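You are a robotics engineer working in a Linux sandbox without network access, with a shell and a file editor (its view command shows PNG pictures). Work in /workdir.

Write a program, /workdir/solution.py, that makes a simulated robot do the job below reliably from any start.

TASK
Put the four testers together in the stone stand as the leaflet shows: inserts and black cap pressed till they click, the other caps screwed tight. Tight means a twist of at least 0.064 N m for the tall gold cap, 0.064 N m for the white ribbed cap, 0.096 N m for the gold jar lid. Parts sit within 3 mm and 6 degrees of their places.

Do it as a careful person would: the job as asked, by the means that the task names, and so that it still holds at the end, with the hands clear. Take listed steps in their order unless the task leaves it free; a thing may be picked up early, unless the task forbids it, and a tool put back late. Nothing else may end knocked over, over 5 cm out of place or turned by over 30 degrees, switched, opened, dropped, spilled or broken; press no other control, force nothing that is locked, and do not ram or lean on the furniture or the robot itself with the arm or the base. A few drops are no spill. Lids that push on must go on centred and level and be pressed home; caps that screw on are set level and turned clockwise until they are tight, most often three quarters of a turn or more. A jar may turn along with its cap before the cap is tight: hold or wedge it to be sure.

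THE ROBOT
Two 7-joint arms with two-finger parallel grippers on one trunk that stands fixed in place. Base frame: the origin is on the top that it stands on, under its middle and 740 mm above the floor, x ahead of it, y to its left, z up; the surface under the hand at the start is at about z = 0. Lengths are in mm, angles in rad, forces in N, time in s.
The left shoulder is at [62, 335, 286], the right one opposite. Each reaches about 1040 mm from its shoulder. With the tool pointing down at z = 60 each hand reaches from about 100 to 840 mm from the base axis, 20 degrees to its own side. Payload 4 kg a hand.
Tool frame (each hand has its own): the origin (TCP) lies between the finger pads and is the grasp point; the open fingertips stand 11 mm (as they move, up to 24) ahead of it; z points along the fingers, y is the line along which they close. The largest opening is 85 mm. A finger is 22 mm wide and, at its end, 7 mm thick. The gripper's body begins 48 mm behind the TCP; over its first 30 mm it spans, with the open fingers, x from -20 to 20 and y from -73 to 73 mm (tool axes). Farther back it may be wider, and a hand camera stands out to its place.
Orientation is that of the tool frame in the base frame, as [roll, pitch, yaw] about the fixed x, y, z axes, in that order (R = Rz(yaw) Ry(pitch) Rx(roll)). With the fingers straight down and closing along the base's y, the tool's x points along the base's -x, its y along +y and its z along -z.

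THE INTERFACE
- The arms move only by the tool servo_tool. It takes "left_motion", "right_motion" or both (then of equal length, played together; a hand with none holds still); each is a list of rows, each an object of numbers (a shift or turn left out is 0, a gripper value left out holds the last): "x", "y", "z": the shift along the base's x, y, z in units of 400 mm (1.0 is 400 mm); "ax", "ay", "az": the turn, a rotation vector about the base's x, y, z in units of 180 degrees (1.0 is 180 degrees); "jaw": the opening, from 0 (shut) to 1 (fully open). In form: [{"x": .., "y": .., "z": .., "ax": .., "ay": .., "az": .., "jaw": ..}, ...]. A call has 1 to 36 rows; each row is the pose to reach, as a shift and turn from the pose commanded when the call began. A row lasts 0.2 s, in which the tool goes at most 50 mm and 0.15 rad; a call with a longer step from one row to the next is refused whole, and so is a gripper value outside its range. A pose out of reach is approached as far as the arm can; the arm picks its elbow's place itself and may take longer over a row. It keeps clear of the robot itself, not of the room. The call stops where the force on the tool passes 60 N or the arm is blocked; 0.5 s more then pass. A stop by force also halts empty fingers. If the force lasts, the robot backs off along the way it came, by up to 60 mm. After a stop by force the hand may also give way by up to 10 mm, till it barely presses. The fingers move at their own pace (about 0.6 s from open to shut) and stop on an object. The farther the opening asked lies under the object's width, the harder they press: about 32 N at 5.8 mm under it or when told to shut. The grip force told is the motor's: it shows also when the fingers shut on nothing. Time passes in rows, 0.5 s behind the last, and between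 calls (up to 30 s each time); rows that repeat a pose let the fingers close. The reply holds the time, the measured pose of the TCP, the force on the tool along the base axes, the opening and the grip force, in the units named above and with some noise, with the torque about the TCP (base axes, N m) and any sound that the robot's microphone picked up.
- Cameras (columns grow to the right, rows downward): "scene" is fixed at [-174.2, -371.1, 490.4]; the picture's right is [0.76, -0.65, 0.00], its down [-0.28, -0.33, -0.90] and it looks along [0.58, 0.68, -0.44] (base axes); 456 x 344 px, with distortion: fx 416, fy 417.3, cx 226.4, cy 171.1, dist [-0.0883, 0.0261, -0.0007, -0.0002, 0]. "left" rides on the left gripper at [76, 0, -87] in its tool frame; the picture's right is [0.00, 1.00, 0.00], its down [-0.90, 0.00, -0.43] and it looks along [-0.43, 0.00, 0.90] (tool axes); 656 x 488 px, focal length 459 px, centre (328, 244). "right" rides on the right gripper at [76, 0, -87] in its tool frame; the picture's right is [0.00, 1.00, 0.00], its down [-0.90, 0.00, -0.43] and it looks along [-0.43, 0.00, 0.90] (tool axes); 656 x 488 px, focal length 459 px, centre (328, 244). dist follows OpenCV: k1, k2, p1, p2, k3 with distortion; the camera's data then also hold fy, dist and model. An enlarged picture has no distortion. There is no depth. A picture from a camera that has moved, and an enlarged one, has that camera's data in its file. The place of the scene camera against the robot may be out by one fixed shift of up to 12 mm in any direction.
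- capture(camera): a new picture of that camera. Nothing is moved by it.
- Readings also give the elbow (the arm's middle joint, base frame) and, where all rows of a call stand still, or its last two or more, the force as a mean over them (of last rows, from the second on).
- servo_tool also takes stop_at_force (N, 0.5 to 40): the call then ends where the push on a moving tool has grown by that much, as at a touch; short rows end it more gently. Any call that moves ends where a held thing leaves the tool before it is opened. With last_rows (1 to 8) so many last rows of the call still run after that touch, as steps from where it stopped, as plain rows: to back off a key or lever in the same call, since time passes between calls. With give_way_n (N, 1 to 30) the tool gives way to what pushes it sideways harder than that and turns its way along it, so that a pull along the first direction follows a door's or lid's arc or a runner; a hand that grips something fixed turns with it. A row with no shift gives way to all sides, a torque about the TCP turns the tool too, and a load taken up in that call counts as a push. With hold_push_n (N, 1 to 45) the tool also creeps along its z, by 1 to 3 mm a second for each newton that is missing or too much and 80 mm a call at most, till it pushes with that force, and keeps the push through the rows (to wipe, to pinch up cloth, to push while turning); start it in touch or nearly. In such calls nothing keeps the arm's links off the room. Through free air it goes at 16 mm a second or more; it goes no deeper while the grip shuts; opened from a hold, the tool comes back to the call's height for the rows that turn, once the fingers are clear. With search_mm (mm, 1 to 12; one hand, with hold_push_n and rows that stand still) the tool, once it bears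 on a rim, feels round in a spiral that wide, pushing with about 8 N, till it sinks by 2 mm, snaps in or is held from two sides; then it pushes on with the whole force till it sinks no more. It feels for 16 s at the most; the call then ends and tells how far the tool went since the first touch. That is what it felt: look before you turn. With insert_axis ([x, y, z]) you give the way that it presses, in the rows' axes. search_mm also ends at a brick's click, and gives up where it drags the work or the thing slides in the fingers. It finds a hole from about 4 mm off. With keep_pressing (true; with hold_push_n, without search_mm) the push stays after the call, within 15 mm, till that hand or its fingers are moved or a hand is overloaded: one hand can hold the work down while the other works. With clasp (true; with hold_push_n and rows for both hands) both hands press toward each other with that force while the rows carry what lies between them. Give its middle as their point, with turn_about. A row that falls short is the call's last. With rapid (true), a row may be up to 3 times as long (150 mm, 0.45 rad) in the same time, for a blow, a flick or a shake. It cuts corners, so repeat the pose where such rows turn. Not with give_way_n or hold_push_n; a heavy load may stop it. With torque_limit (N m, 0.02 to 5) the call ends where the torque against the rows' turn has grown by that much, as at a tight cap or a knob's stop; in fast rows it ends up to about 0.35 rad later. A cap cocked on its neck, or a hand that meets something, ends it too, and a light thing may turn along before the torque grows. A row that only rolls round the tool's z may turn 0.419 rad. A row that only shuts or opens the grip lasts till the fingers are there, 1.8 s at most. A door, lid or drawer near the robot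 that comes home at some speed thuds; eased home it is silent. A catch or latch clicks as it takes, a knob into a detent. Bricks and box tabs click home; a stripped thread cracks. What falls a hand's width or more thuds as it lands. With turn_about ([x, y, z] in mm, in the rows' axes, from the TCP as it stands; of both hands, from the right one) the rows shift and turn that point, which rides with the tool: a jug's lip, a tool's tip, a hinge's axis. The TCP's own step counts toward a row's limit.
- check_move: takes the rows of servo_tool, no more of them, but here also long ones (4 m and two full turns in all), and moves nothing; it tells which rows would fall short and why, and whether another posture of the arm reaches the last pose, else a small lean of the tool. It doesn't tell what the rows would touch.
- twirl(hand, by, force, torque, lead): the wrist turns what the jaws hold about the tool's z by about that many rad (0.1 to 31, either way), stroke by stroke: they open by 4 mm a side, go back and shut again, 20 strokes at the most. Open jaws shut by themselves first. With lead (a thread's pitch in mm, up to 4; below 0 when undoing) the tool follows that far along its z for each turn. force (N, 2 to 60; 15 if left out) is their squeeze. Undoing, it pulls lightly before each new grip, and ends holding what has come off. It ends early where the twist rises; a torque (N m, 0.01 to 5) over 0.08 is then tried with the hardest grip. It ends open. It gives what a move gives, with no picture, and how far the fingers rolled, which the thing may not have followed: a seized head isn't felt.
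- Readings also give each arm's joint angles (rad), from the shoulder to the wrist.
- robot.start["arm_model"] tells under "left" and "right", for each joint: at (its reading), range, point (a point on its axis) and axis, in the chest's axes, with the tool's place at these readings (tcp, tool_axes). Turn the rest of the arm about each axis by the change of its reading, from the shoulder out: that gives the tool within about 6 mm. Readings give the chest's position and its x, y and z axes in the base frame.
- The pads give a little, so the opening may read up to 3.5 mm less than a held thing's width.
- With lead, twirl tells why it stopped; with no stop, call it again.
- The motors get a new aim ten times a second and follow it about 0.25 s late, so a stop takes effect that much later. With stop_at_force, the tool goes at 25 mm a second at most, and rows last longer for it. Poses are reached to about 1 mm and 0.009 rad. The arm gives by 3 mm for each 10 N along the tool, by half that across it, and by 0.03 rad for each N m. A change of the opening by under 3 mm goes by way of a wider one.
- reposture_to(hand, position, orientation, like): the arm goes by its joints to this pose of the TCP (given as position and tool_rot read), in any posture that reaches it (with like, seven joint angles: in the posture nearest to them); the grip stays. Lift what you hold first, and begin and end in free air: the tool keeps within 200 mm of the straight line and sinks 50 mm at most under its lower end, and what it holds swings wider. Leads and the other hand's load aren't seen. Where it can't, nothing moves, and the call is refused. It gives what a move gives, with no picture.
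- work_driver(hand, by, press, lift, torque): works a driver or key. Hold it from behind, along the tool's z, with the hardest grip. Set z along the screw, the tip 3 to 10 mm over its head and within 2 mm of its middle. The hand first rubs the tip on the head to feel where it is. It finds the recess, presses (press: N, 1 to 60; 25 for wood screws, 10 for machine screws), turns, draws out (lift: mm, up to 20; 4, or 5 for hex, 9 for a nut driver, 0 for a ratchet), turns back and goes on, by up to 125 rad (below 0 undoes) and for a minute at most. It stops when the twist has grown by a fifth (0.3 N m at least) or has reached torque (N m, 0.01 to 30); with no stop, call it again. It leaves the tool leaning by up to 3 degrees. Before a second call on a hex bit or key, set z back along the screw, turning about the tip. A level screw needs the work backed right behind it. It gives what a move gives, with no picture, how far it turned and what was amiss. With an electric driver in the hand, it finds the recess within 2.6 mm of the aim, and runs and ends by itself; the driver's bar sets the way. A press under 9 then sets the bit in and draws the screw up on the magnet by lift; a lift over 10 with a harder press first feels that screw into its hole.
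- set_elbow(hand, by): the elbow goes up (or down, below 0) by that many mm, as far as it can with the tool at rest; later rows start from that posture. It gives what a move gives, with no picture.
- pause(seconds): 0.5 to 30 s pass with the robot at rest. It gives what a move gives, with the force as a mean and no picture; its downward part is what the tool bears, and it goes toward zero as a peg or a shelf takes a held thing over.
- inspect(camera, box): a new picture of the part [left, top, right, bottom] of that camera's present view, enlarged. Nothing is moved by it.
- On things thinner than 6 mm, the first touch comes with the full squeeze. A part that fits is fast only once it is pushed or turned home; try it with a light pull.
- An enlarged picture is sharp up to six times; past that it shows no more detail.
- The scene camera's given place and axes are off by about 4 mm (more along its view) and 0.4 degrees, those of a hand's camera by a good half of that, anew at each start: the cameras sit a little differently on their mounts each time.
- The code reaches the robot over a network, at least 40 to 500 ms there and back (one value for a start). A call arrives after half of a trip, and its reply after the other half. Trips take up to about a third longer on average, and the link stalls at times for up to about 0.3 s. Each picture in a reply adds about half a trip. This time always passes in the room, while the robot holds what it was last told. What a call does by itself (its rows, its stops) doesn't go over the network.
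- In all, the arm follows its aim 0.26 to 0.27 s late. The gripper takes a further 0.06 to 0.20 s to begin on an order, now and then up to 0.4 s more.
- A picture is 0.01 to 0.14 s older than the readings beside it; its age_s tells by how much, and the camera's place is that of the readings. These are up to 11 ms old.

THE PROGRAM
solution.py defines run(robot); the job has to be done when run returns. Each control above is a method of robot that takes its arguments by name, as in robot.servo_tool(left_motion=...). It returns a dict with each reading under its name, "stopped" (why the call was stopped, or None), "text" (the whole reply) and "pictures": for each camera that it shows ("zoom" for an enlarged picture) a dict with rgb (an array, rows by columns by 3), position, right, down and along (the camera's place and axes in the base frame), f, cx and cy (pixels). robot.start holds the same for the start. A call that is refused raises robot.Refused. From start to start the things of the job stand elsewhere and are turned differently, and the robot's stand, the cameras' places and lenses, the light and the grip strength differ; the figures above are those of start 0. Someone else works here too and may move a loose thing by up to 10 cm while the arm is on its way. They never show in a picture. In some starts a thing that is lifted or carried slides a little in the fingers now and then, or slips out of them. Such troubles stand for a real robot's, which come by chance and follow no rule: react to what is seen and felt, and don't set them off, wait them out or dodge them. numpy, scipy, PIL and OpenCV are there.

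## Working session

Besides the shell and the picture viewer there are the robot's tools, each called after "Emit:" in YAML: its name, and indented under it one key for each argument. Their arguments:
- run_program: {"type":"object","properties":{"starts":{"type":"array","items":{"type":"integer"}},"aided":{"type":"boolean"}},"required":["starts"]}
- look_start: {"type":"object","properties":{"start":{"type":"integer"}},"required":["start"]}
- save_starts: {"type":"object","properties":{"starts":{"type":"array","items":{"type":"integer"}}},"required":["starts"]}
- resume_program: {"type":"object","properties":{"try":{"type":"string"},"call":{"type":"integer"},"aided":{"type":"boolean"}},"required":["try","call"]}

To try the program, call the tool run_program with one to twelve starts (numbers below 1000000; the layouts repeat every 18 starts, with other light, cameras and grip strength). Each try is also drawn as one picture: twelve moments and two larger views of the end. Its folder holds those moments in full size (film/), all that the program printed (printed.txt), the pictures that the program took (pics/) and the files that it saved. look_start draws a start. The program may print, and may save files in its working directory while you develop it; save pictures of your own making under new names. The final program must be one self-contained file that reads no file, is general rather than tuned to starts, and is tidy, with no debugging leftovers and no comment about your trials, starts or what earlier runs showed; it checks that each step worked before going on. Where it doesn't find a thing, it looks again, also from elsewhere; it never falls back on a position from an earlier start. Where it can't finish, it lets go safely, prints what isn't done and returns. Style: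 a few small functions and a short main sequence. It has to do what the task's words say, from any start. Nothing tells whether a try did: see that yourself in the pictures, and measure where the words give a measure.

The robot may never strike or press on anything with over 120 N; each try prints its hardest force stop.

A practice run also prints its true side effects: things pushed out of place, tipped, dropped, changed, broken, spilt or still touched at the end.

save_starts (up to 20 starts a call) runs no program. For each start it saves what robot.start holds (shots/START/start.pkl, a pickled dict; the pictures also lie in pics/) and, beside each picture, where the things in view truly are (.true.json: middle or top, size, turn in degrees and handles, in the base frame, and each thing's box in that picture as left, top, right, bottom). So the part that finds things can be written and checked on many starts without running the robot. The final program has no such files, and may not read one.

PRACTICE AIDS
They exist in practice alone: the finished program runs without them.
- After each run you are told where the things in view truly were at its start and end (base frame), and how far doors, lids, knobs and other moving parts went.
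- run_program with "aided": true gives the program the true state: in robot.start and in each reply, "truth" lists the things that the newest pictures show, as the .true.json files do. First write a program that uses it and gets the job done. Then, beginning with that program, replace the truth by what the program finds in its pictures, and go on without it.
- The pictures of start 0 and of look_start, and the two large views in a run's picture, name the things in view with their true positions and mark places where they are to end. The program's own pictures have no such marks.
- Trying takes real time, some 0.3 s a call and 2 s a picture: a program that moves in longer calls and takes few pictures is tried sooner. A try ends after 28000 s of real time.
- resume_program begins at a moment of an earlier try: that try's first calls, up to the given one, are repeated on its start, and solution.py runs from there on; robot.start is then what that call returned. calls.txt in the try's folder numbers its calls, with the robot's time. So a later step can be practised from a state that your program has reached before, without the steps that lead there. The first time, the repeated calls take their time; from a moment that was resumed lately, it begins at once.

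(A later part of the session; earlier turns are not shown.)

View /workdir/tmp/a.png

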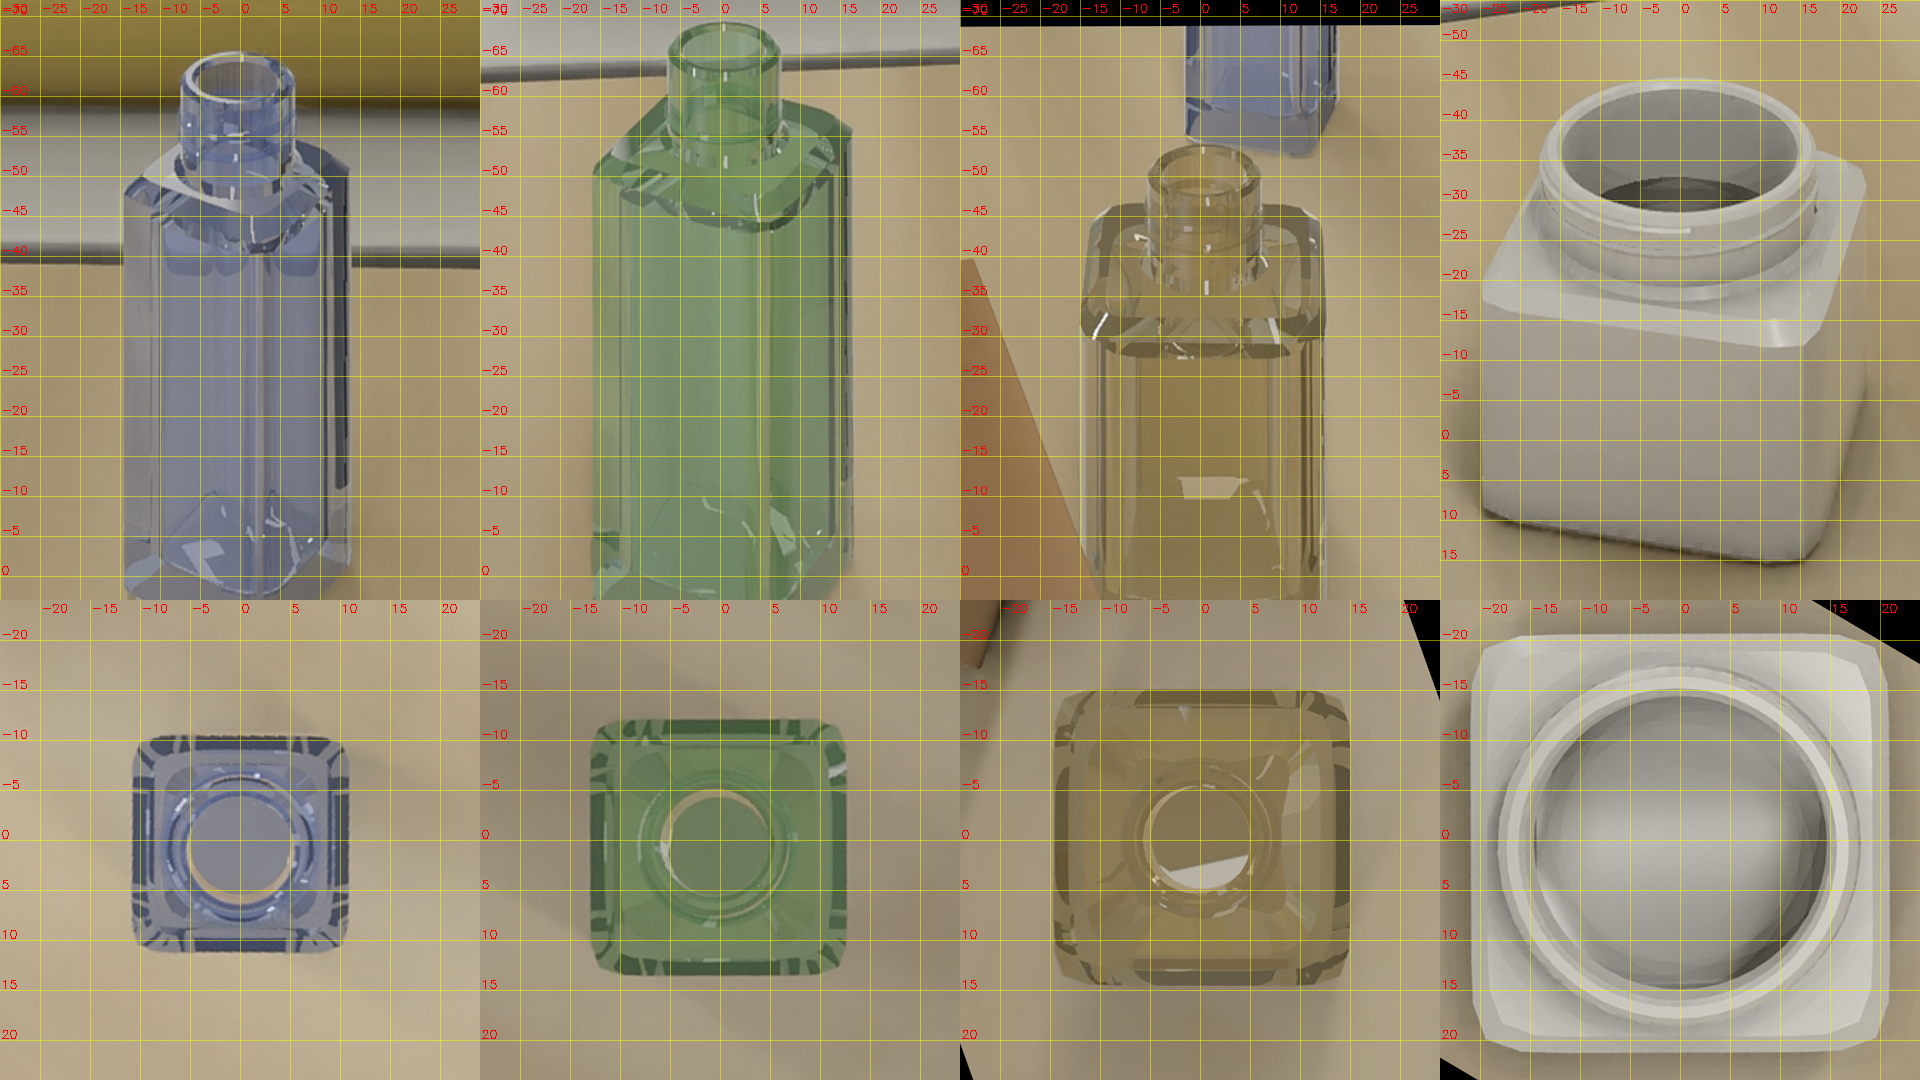

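View /workdir/tmp/b.png

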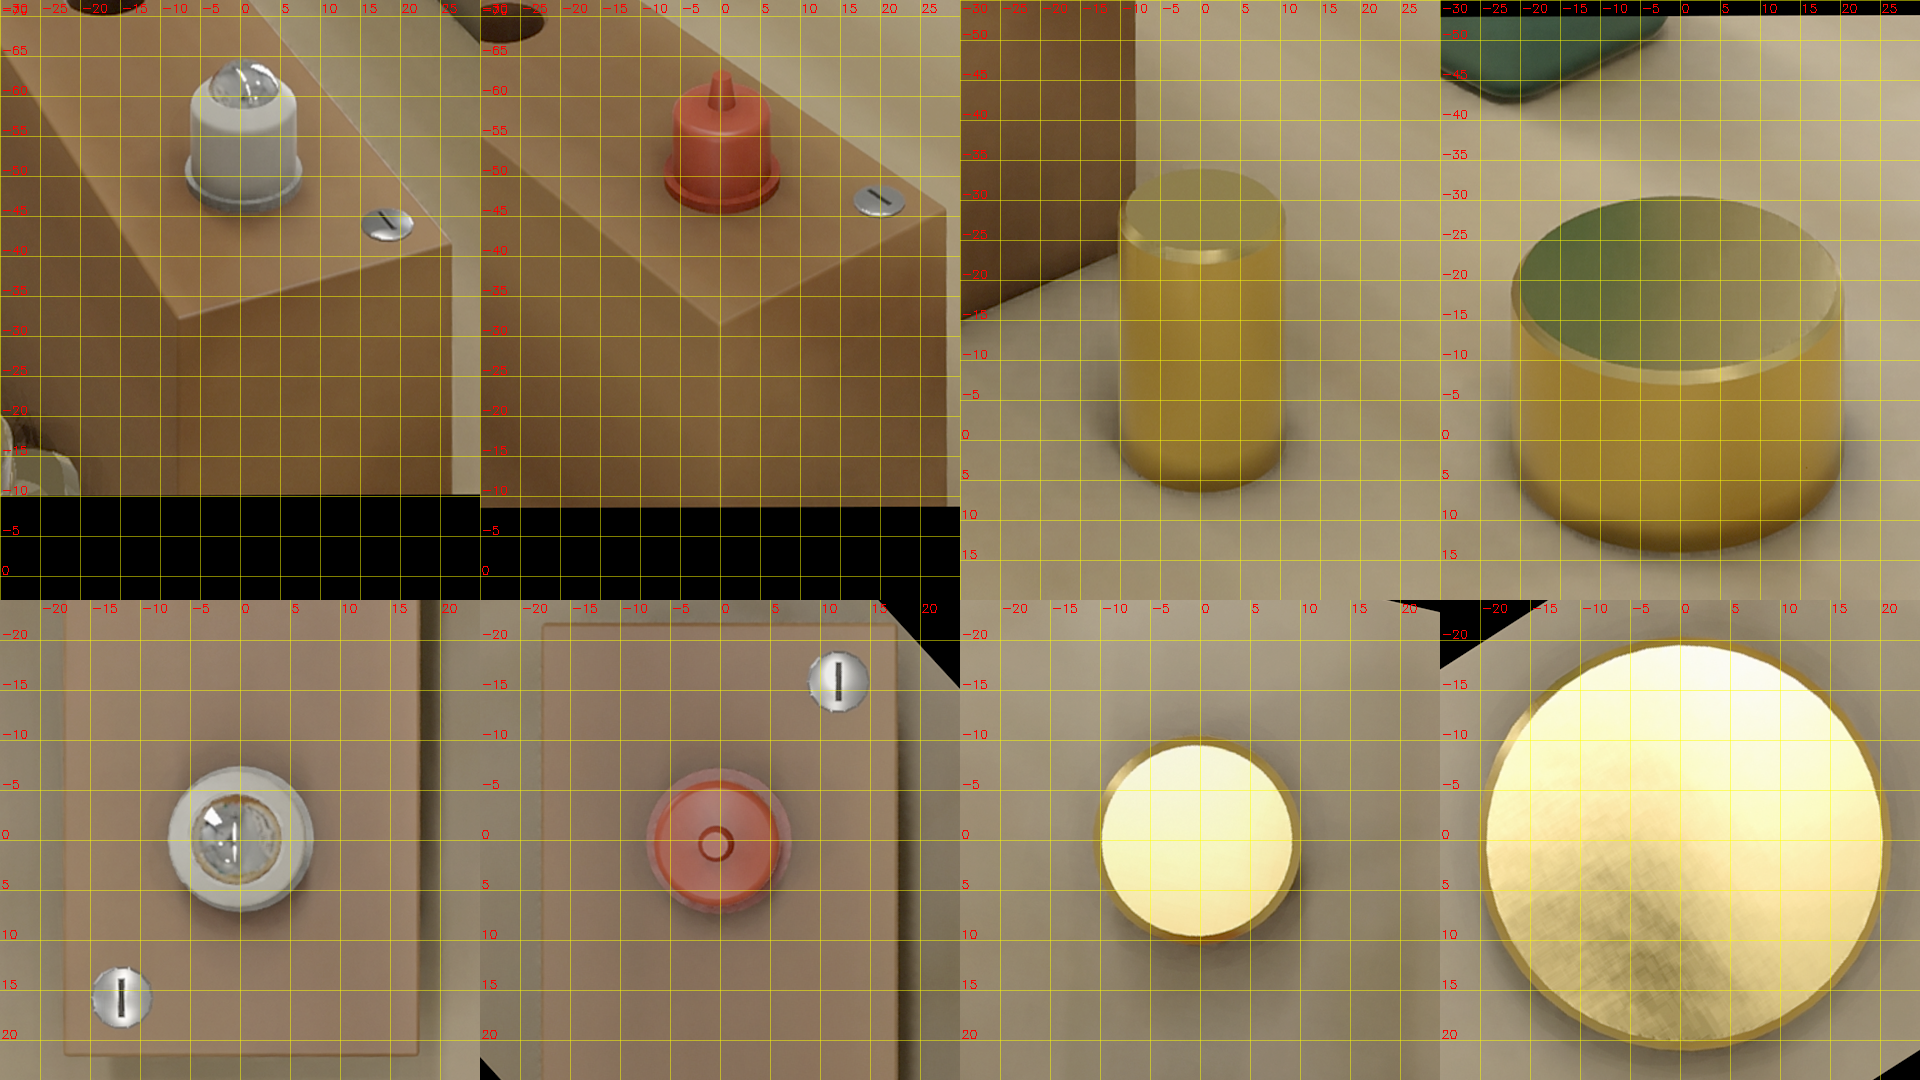

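```bash
cd /workdir; mkdir -p src; cat > src/a_parts.py <<'E'
"""Put the four testers together in the stone stand: bottles, then inserts, then caps.

Things are found by laying their outlines over the hand cameras' pictures.
Poses are 4 x 4 matrices in the base frame; lengths are in mm, angles in rad.
"""
from dataclasses import dataclass
from functools import lru_cache
from itertools import product

import cv2
import numpy as np
from numpy import pi
from scipy.optimize import least_squares
from scipy.spatial.transform import Rotation


class Trouble(Exception):
    """A step didn't work out."""


# ---------------------------------------------------------------- poses

def pose(at=(0, 0, 0), yaw=0.0, pitch=0.0):
    cy, sy, cp, sp = np.cos(yaw), np.sin(yaw), np.cos(pitch), np.sin(pitch)
    return np.array([[cy * cp, -sy, cy * sp, at[0]], [sy * cp, cy, sy * sp, at[1]],
                     [-sp, 0, cp, at[2]], [0, 0, 0, 1]])


def nudge(step):
    """The pose for a small shift and turn; the turn is given as mm at 50 mm from its axis."""
    result = pose(step[:3])
    result[:3, :3] = cv2.Rodrigues(np.asarray(step[3:], float) / 50)[0]
    return result


def apply(poses, points):
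    return np.asarray(points, float) @ np.swapaxes(poses[..., :3, :3], -1, -2) + (
        poses[:3, 3] if poses.ndim == 2 else poses[:, None, :3, 3])


def raised(start, by):
    return pose((0, 0, by)) @ start


def turned(start, angle, about):
    """The pose turned round the vertical through a point."""
    return pose(about, angle) @ pose(-np.asarray(about)) @ start


def grid(xs, ys):
    return np.stack(np.meshgrid(xs, ys, [0.0]), -1)[:, :, 0]


inverse, norm = np.linalg.inv, np.linalg.norm


# ---------------------------------------------------------------- the kit

@dataclass(frozen=True)
class Shape:
    """A thing as rings round its z axis, from the foot up, and what the hand may do with it."""
    name: str
    rings: tuple            # (height, radius) when round, (height, half x, half y) when square
    marks: tuple = ()       # further edges that show from above: (y, ring)
    width: float = 0.0      # between the fingers
    hold: float = 0.0       # the height down to which the fingertips may come

    @property
    def height(self):
        return self.rings[-1][0]

    @property
    def square(self):
        return len(self.rings[0]) == 3


def bottle(name, half, height, hold, neck=7.2, bore=5.5, shoulder=15):
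    top = height - shoulder
    return Shape(name, ((0, half, half), (top, half, half), (top + 2, half - 1.5, half - 1.5),
                        (top + 4, neck), (height, neck)), ((0, (height, bore)),), 2 * half, hold)


def cap(name, radius, height, hold):
    return Shape(name, ((0, radius), (height - 1, radius), (height, radius - 1)), (), 2 * radius, hold)


def pocket(half):
    return (38, half + 0.5, half + 0.5), (40, half + 1.9, half + 1.9)


JAR = bottle("cream jar", 21, 37, 16, neck=17.2, bore=15, shoulder=13)
OIL = bottle("oil bottle", 15, 51, 21)
SPRAY = bottle("spray bottle", 13, 67, 30)
ROLL_ON = bottle("roll-on bottle", 11, 63, 28)
INNER_LID = Shape("inner lid", ((0, 14.5), (4, 14.5), (4, 17), (5, 17), (5, 6), (13.5, 6)), (), 12, 6)
DRIPPER = Shape("red dripper", ((0, 5), (7, 5), (7, 7.3), (8, 7.3), (8, 6.2), (15.5, 6.2), (16, 1.8), (20, 1.1)),
                (), 12.4, 9)
BALL = Shape("roller ball", ((0, 5), (7, 5), (7, 7.3), (8, 7.3), (8, 6.6), (16.5, 6.6), (17.5, 4.5), (21, 1)),
             (), 13.2, 9)
PUMP = Shape("spray pump", ((0, 1.5), (36, 1.5), (38, 4), (43.5, 4), (43.5, 10), (56, 10), (56, 3), (59.5, 3),
                            (59.5, 6.3), (71, 6.3)), (), 20, 46)
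JAR_LID = cap("gold jar lid", 20.8, 21, 5)
WHITE_CAP = cap("white ribbed cap", 11.5, 27, 8)
BLACK_CAP = cap("black cap", 12.5, 31, 10)
GOLD_CAP = cap("tall gold cap", 10.3, 29, 8)

POCKETS = {JAR: -80, OIL: -24, SPRAY: 32, ROLL_ON: 88}      # along the stand
STAND = Shape("stand", ((0, 39.8, 119.8), (40, 39.8, 119.8)),
              tuple((y, ring) for part, y in POCKETS.items() for ring in pocket(part.width / 2)))
RACK = Shape("rack", ((0, 17.8, 69.8), (50, 17.8, 69.8)), ((0, (50, 5.5)),))


def ring_points(ring, y=0.0):
    """Points along a ring, and its direction at each."""
    if len(ring) == 2:
        angle = np.linspace(0, 2 * pi, max(8, int(ring[1] * 3)), endpoint=False)
        flat = ring[1] * np.exp(1j * angle)
        along = 1j * np.exp(1j * angle)
    else:
        sides = [(np.linspace(2.5 - a, a - 2.5, min(int(a), 30)) + 1j * b) * 1j ** k
                 for k, (a, b) in enumerate([ring[1:], ring[:0:-1]] * 2)]
        flat = np.concatenate(sides)
        along = np.concatenate([np.full(len(side), 1j ** k) for k, side in enumerate(sides)])
    zero = np.zeros(len(flat))
    return np.c_[flat.real, flat.imag + y, zero + ring[0]], np.c_[along.real, along.imag, zero]


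def flank_points(low, high, eye):
    """The two lines in which the wall between two rings ends, as seen from the eye."""
    sight = complex(*eye[:2])
    if len(high) == 2:
        spread = np.arccos(min(1.0, high[1] / max(abs(sight), 1e-6)))
        ends = [[ring[1] * np.exp(1j * (np.angle(sight) + side * spread)) for ring in (low, high)]
                for side in (-1, 1)]
    else:
        corners = np.array([complex(a * (high[1] - 0.9), b * (high[2] - 0.9)) for a, b in product((-1, 1), repeat=2)])
        bearing = np.angle((sight - corners) * sight.conjugate())
        ends = [[corners[i]] * 2 for i in (bearing.argmin(), bearing.argmax())]
    count = int((high[0] - low[0]) / 2)
    for a, b in ends:
        a, b = np.array([a.real, a.imag, low[0]]), np.array([b.real, b.imag, high[0]])
        yield np.linspace(a, b, count + 2)[1:-1], np.tile((b - a) / norm(b - a), (count, 1))


def inside(shape, points):
    heights = np.array([ring[0] for ring in shape.rings])
    x, y, z = np.moveaxis(points, -1, 0)
    size_x, size_y, boxy = (np.interp(z, heights, column) for column in
                            zip(*[(ring[1], ring[-1], len(ring) == 3) for ring in shape.rings]))
    in_box = (abs(x) < size_x - 0.2) & (abs(y) < size_y - 0.2) & (abs(x) + abs(y) < size_x + size_y - 2.5)
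    return (z > heights[0] + 0.1) & (z < heights[-1] - 0.1) & np.where(boxy > 0.5, in_box, np.hypot(x, y) < size_x - 0.2)


@lru_cache(None)
def ring_edges(shape):
    return [ring_points(ring) for ring in shape.rings] + [ring_points(ring, y) for y, ring in shape.marks]


def outline(shape, where, eye):
    """The edges of a thing that the eye sees: points and directions, in the thing's own frame."""
    eye = apply(inverse(where), eye)
    edges = list(ring_edges(shape))
    for low, high in zip(shape.rings, shape.rings[1:]):
        if high[0] - low[0] >= 4:
            edges += flank_points(low, high, eye)
    points, along = (np.vstack(column) for column in zip(*edges))
    sight = (eye - points) / norm(eye - points, axis=1, keepdims=True)
    hidden = inside(shape, points[:, None] + np.geomspace(0.5, 70, 24)[:, None] * sight[:, None]).any(1)
    shown = ~hidden & (abs((sight * along).sum(1)) < 0.93)
    return points[shown], along[shown]


E
cat > src/b_vision.py <<'E'
# ---------------------------------------------------------------- pictures

LENS = pose((75.7, 0, -86.9), 0, -0.4445) @ pose(yaw=pi / 2)    # a hand's camera in its tool frame
FOCAL, CENTRE = 458.9, np.array([328, 244])


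def sample(image, pixels):
    flat = pixels.reshape(-1, pixels.shape[-2], 2).astype(np.float32)
    return cv2.remap(image, flat, None, cv2.INTER_LINEAR).reshape(pixels.shape[:-1] + image.shape[2:])


class View:
    """A picture, the place of its camera, and how strongly and which way edges run at each pixel."""

    def __init__(self, picture, tool, lens):
        self.tool, self.camera = tool, tool @ lens
        self.focal, self.centre = picture["f"], np.array([picture["cx"], picture["cy"]]) - 0.5
        self.colour = cv2.GaussianBlur(np.log(picture["rgb"].astype(np.float32) + 15), (0, 0), 0.8)
        gx, gy = (cv2.Scharr(self.colour, -1, *order) / 32 for order in ((1, 0), (0, 1)))
        energy = (gx * gx + gy * gy).sum(2)
        self.slope = np.dstack([(gx * gx - gy * gy).sum(2), (2 * gx * gy).sum(2)])
        self.edges = self.slope / (energy + 8 * np.median(energy) + 1e-4)[..., None]
        self.free = np.ones(energy.shape, np.float32)

    @property
    def eye(self):
        return self.camera[:3, 3]

    def project(self, points):
        local = (points - self.eye) @ self.camera[:3, :3]
        return local[..., :2] / np.maximum(local[..., 2:], 1) * self.focal + self.centre

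    def scale(self, point):
        """Pixels to the mm."""
        return self.focal / max(1, (point - self.eye) @ self.camera[:3, 2])

    def trace(self, where, points, along):
        """An outline's pixels, its normals there, and the edge pattern that those ask for."""
        pixels = self.project(apply(where, points))
        run = self.project(apply(where, points + 0.1 * along)) - pixels
        nx, ny = run[:, 1] / norm(run, axis=1), -run[:, 0] / norm(run, axis=1)
        return pixels, np.c_[nx, ny], np.c_[nx * nx - ny * ny, 2 * nx * ny]

    def nearest_edges(self, pixels, normals, pattern, reach):
        """How far along each normal the most likely edge lies, and how clear it is."""
        steps = np.linspace(-reach, reach, 2 * int(2 * reach) + 3)
        line = pixels[:, None] + steps[:, None] * normals[:, None]
        slope, clear = ((sample(field, line) * pattern[:, None]).sum(2).clip(0) for field in (self.slope, self.edges))
        left, here, right = np.sqrt([slope[:, :-2], slope[:, 1:-1], slope[:, 2:]])
        merit = (here > left) * (here >= right) * clear[:, 1:-1] * np.exp(-1.5 * (steps[1:-1] / reach) ** 2)
        offset = steps[1:-1] + (steps[1] - steps[0]) * (right - left) / (4 * here - 2 * left - 2 * right + 1e-9)
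        best = np.arange(len(pixels)), merit.argmax(1)
        return offset[best].clip(-reach, reach), merit[best]


def middle(shape, where):
    return apply(where, (0, 0, shape.height / 2))


def match(view, shape, where):
    """The share of a thing's outline that a picture bears out."""
    pixels, _, pattern = view.trace(where, *outline(shape, where, view.eye))
    return (sample(view.edges, pixels) * pattern).sum() / max(sample(view.free, pixels).sum(), 0.6 * len(pixels))


def sweep(views, shape, guess, span, step, turns=(0,)):
    """The best of the poses on a level grid round a guess."""
    ticks = np.arange(-span, span + step / 2, step)
    shifts, centre = grid(ticks, ticks).reshape(-1, 3), middle(shape, guess)
    fields = [cv2.GaussianBlur(view.edges, (0, 0), 0.4 * step * view.scale(centre)) for view in views]
    found = []
    for turn in turns:
        where, score = turned(guess, turn, centre), 0
        for view, field in zip(views, fields):
            points, along = outline(shape, where, view.eye)
            pattern = view.trace(where, points, along)[2]
            score += (sample(field, view.project(apply(where, points) + shifts[:, None])) * pattern).sum(2).mean(1)
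        found.append((score.max(), pose(shifts[score.argmax()]) @ where))
    return max(found, key=lambda item: item[0])[1]


LEVEL = (5, 5, 0.01, 0.01, 0.01, 5)


def refine(views, shape, where, doubt=LEVEL, axes=np.eye(4), reaches=(1, 0.7, 0.5, 0.4, 0.3)):
    """Draw an outline onto the pictures' edges; doubt tells how free each shift and turn is."""
    pivot = pose(middle(shape, where)) @ (axes * (np.arange(4) < 3) + np.diag([0, 0, 0, 1]))
    held, total, stiffness = inverse(pivot) @ where, np.zeros(6), (0.3 / np.array(doubt)) ** 2
    for reach in reaches:
        rows = []
        for view in views:
            scale = view.scale(pivot[:3, 3])
            points, along = outline(shape, where, view.eye)
            pixels, normals, pattern = view.trace(where, points, along)
            offset, merit = view.nearest_edges(pixels, normals, pattern, max(1.5, reach * scale))
            moved = [view.project(apply(pivot @ nudge(total + step) @ held, points)) for step in 0.01 * np.eye(6)]
            rows.append(np.c_[100 * ((moved - pixels) * normals).sum(2).T / scale, offset / scale, merit])
        rows, step = np.vstack(rows), np.zeros(6)
        slopes, offset, merit = rows[:, :6], rows[:, 6], rows[:, 7]
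        for _ in range(6):
            weighted = slopes.T * merit / (1 + ((offset - slopes @ step) / (0.3 * reach)) ** 2)
            step = np.linalg.solve(weighted @ slopes + np.diag(stiffness), weighted @ offset - stiffness * total)
        total += step
        where = pivot @ nudge(total) @ held
    return where


E
cat > dev/t_fit.py <<'E'
import pickle,time
exec(open('src/a_parts.py').read()+open('src/b_vision.py').read())
np.set_printoptions(precision=2,suppress=True,linewidth=160)
def tool(r,side='left'):
    T=pose(r[side+'_position']); T[:3,:3]=Rotation.from_euler('xyz',r[side+'_tool_rot']).as_matrix(); return T
def draw(view,shape,where,rgb=None):
    im=(np.exp(view.colour)-15).clip(0,255).astype(np.uint8)[...,::-1].copy() if rgb is None else rgb
    P,_=outline(shape,where,view.eye)
    for u in view.project(apply(where,P)): cv2.circle(im,tuple((u*16).round().astype(int)),20,(255,0,255),-1,cv2.LINE_AA,4)
    return im
if __name__=='__main__':
  print(LENS)
  for s in (37,19,1):
    d=pickle.load(open(f'runs/007_start{s}/close.pkl','rb'))
    # calibration from pocket centres
    lens=LENS; stand=pose((276,130,0))
    for rnd in range(2):
        obs=[]
        for k,(p,r) in d.items():
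            if k[0] not in('pocket','stand'): continue
            v=View(p,tool(r),lens)
            for i,(b,y) in enumerate(POCKETS.items()):
                if k[0]=='pocket' and k[1]!=i or k[0]=='stand' and i not in(0,3): continue
                sh=Shape('p',pocket(b.width/2)[:1],((0,pocket(b.width/2)[1]),))
                w=refine([v],sh,sweep([v],sh,stand@pose((0,y,0)),8 if rnd==0 else 2,.5),(5,5,5,.01,.01,5))
                obs.append((v,y,v.project(apply(w,(0,0,39))),match(v,sh,w)))
        def res(x):
            out=[]
            for v,y,uv,m in obs:
                v.camera=v.tool@LENS@nudge(x[:6]); P=apply(pose((x[6],x[7],0),x[8]/100),(0,y,39))
                out+=list((v.project(P)-uv)/v.scale(P))
            return np.r_[out,x[:3]*.2/3,x[3:6]*.2/.3]
        o=least_squares(res,np.r_[np.zeros(6),276,130,0],loss='soft_l1',f_scale=.2); x=o.x
        lens=LENS@nudge(x[:6]); stand=pose((x[6],x[7],0),x[8]/100)
        print(s,x,np.std(o.fun[:-6]).round(3))
    print(o.fun,np.array([m for *_,m in obs]))
    things={ROLL_ON:('rollon',491,353,0,58),SPRAY:('spray',348,296,0,-121),OIL:('oil',450,245,0,-17),JAR:('jar',208,310,0,-29),BALL:('ball',401,213,43,0),DRIPPER:('drip',401,117,43,0),GOLD_CAP:('gold',399,55,0,0),INNER_LID:('inner',440,-66,0,0),JAR_LID:('lid',318,-75,0,0),WHITE_CAP:('white',199,57,0,0),BLACK_CAP:('black',189,151,0,0),PUMP:('pump',80,131,10,-18)}
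    ims=[]
    for sh,(n,x,y,z,yaw) in things.items():
        for sl in (0.05,1.05):
            if (n,sl) not in d: continue
            p,r=d[n,sl]; v=View(p,tool(r),lens); t=time.time()
            g=pose((x,y,z),np.radians(yaw))
            if sh is PUMP: g=pose((x,y,z),np.radians(yaw),pi/2)@pose((0,0,-35.5))
            w=refine([v],sh,sweep([v],sh,g,5,.5,np.radians([-6,-3,0,3,6]) if sh.square or sh is PUMP else (0,)))
            print(n,sl,middle(sh,w)[:2]-[x,y],round(np.degrees(np.arctan2(-w[0,1],w[1,1]))-yaw,1),round(match(v,sh,w),2),round(time.time()-t,2))
            ims.append(draw(v,sh,w)[:,84:572])
    ims+=[ims[0]*0]*(24-len(ims))
    if s==37: cv2.imwrite('tmp/a.png',cv2.resize(np.vstack([np.hstack(ims[i*6:i*6+6]) for i in range(4)]),None,fx=.68,fy=.68,interpolation=cv2.INTER_AREA))
E
export OMP_NUM_THREADS=1; time python3 dev/t_fit.py
```

```text
[[  0.    -0.9   -0.43  75.7 ]
 [  1.     0.     0.     0.  ]
 [  0.    -0.43   0.9  -86.9 ]
 [  0.     0.     0.     1.  ]]
37 [  1.1    1.02   1.49  -0.12  -0.22   0.05 275.88 129.93  -0.05] 0.258
37 [  1.07   1.01   1.46  -0.12  -0.21   0.05 275.87 129.93  -0.06] 0.26
[-0.   -0.13  0.34 -0.18 -0.13  0.37  0.06  0.32 -0.03 -0.17  0.1  -0.2   0.11  0.05 -0.    0.19 -0.06 -0.17 -0.23 -0.47 -0.73  0.5   0.27  0.08 -0.05 -0.2
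 -0.04  0.19  0.28  0.48 -0.08 -0.2   0.07  0.07  0.1  -0.08 -0.14  0.03] [0.93 0.95 0.95 0.96 0.95 0.97 0.92 0.96 0.93 0.96 0.89 0.96 0.95 0.96 0.97 0.97]
rollon 0.05 [-0.5  -0.41] 0.1 0.72 0.09
rollon 1.05 [-0.39  0.42] 0.7 0.49 0.11
spray 0.05 [0.57 0.26] -0.2 0.75 0.09
spray 1.05 [1.37 4.79] -1.3 0.4 0.12
oil 0.05 [ 0.07 -0.3 ] 0.2 0.59 0.11
oil 1.05 [0.52 0.35] 0.3 0.48 0.13
jar 0.05 [-0.56 -0.05] -0.1 0.5 0.22
jar 1.05 [-2.   -1.28] -0.4 0.49 0.17
ball 0.05 [ 0.21 -0.18] 0.0 0.85 0.04
ball 1.05 [ 0.15 -0.67] -0.0 0.57 0.05
drip 0.05 [ 0.12 -0.13] 0.0 0.91 0.05
drip 1.05 [0.93 1.47] -0.0 0.61 0.05
gold 0.05 [-0.48  0.18] -0.0 0.74 0.04
gold 1.05 [-0.22  0.58] -0.0 0.77 0.05
inner 0.05 [-0.7  -0.16] -0.0 0.88 0.06
lid 0.05 [0.37 0.03] 0.0 0.97 0.05
lid 1.05 [-0.97  1.13] 0.0 0.9 0.05
white 0.05 [ 0.39 -0.06] -0.0 0.9 0.04
white 1.05 [0.53 0.02] -0.0 0.54 0.04
black 0.05 [0.33 0.17] 0.0 0.99 0.04
black 1.05 [-0.94 -0.04] 0.0 0.63 0.04
pump 1.05 [-0.78  0.14] -0.1 0.57 0.13
19 [ -0.27   0.34  -0.96   0.05   0.04  -0.11 276.02 129.98   0.26] 0.28
19 [ -0.32   0.92  -1.01   0.15   0.04  -0.13 276.01 130.     0.27] 0.274
[ 0.1  -0.01  0.01 -0.13  0.05  0.24 -0.13  0.   -0.01 -0.08 -0.15 -0.08  0.05 -0.19  0.12 -0.21 -0.57  0.27 -0.27 -0.11  1.13  0.17 -0.19 -0.03  0.09  0.07
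  0.23 -0.11  0.28  0.1  -0.33  0.3  -0.02  0.06 -0.07  0.1   0.03 -0.08] [0.94 0.95 0.94 0.95 0.94 0.97 0.88 0.97 0.92 0.97 0.9  0.93 0.97 0.97 0.97 0.98]
rollon 0.05 [-0.62  0.43] 0.4 0.75 0.09
rollon 1.05 [-0.89  0.64] 0.1 0.49 0.1
spray 0.05 [0.55 0.02] -0.1 0.77 0.09
spray 1.05 [0.7  4.13] -2.2 0.47 0.17
oil 0.05 [ 0.14 -0.06] 0.2 0.63 0.17
oil 1.05 [0.48 2.13] 0.0 0.49 0.13
jar 0.05 [-0.34  0.67] -0.2 0.55 0.15
jar 1.05 [-1.08 -0.8 ] 3.0 0.53 0.15
ball 0.05 [0.44 0.15] -0.0 0.84 0.04
ball 1.05 [ 0.34 -0.84] -0.0 0.54 0.04
drip 0.05 [0.31 0.12] 0.0 0.91 0.04
drip 1.05 [-0.08 -1.03] 0.0 0.66 0.04
gold 0.05 [0.06 0.34] -0.0 0.77 0.03
gold 1.05 [ 1.98 -3.57] -0.0 0.2 0.03
inner 0.05 [-0.72 -0.45] -0.0 0.88 0.04
lid 0.05 [0.25 0.63] 0.0 0.98 0.04
lid 1.05 [0.94 0.15] 0.0 0.91 0.05
white 0.05 [0.53 0.42] -0.0 0.92 0.04
white 1.05 [0.74 0.38] -0.0 0.58 0.04
black 0.05 [0.43 0.22] 0.0 0.99 0.03
black 1.05 [ 0.12 -0.22] 0.0 0.63 0.04
pump 1.05 [ 1.17 -0.78] 0.2 0.57 0.11
1 [ -0.87  -2.68  -4.     0.06  -0.06   0.02 276.03 129.92   0.06] 0.174
1 [ -1.51  -3.2   -3.76  -0.03   0.05   0.04 276.05 129.92   0.1 ] 0.188
[ 0.01  0.01  0.06 -0.14  0.04  0.35  0.1   0.35 -0.26 -0.23 -0.43 -0.06  0.05 -0.04  0.05 -0.   -0.07 -0.08 -0.14 -0.14  0.25  0.18  0.08  0.02 -0.26 -0.22
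  0.45  0.22  0.04  0.06 -0.1  -0.03 -0.1  -0.21 -0.25 -0.02  0.03  0.03] [0.9  0.94 0.93 0.92 0.94 0.96 0.89 0.96 0.91 0.97 0.86 0.92 0.93 0.96 0.95 0.96]
rollon 0.05 [-0.45  0.14] -0.2 0.71 0.13
rollon 1.05 [-0.82  0.72] -1.3 0.49 0.12
spray 0.05 [ 0.24 -0.08] -0.2 0.7 0.12
spray 1.05 [0.33 3.51] -2.4 0.45 0.12
oil 0.05 [-0.22  0.05] 0.2 0.67 0.13
oil 1.05 [-0.86 -1.69] -0.2 0.47 0.14
jar 0.05 [-0.51  0.53] -0.3 0.49 0.19
jar 1.05 [-2.02 -1.27] -0.3 0.5 0.17
ball 0.05 [ 0.03 -0.01] 0.0 0.86 0.04
ball 1.05 [ 0.07 -0.54] 0.0 0.6 0.04
drip 0.05 [0.2  0.01] 0.0 0.9 0.06
drip 1.05 [ 0.53 -1.26] 0.0 0.66 0.05
gold 0.05 [-0.28 -0.14] -0.0 0.78 0.05
gold 1.05 [2.96 0.39] 0.0 0.18 0.04
inner 0.05 [-0.6  -0.38] -0.0 0.93 0.05
lid 0.05 [0.58 0.19] 0.1 0.97 0.04
lid 1.05 [0.71 0.06] 0.0 0.92 0.04
white 0.05 [0.16 0.18] 0.0 0.91 0.04
white 1.05 [ 0.32 -0.06] -0.0 0.56 0.04
black 0.05 [0.45 0.08] 0.0 0.95 0.04
black 1.05 [0.65 0.01] 0.0 0.69 0.04
pump 1.05 [-0.52 -0.46] 0.2 0.56 0.11
real	0m23.129s
user	0m21.244s
sys	0m1.184s
```

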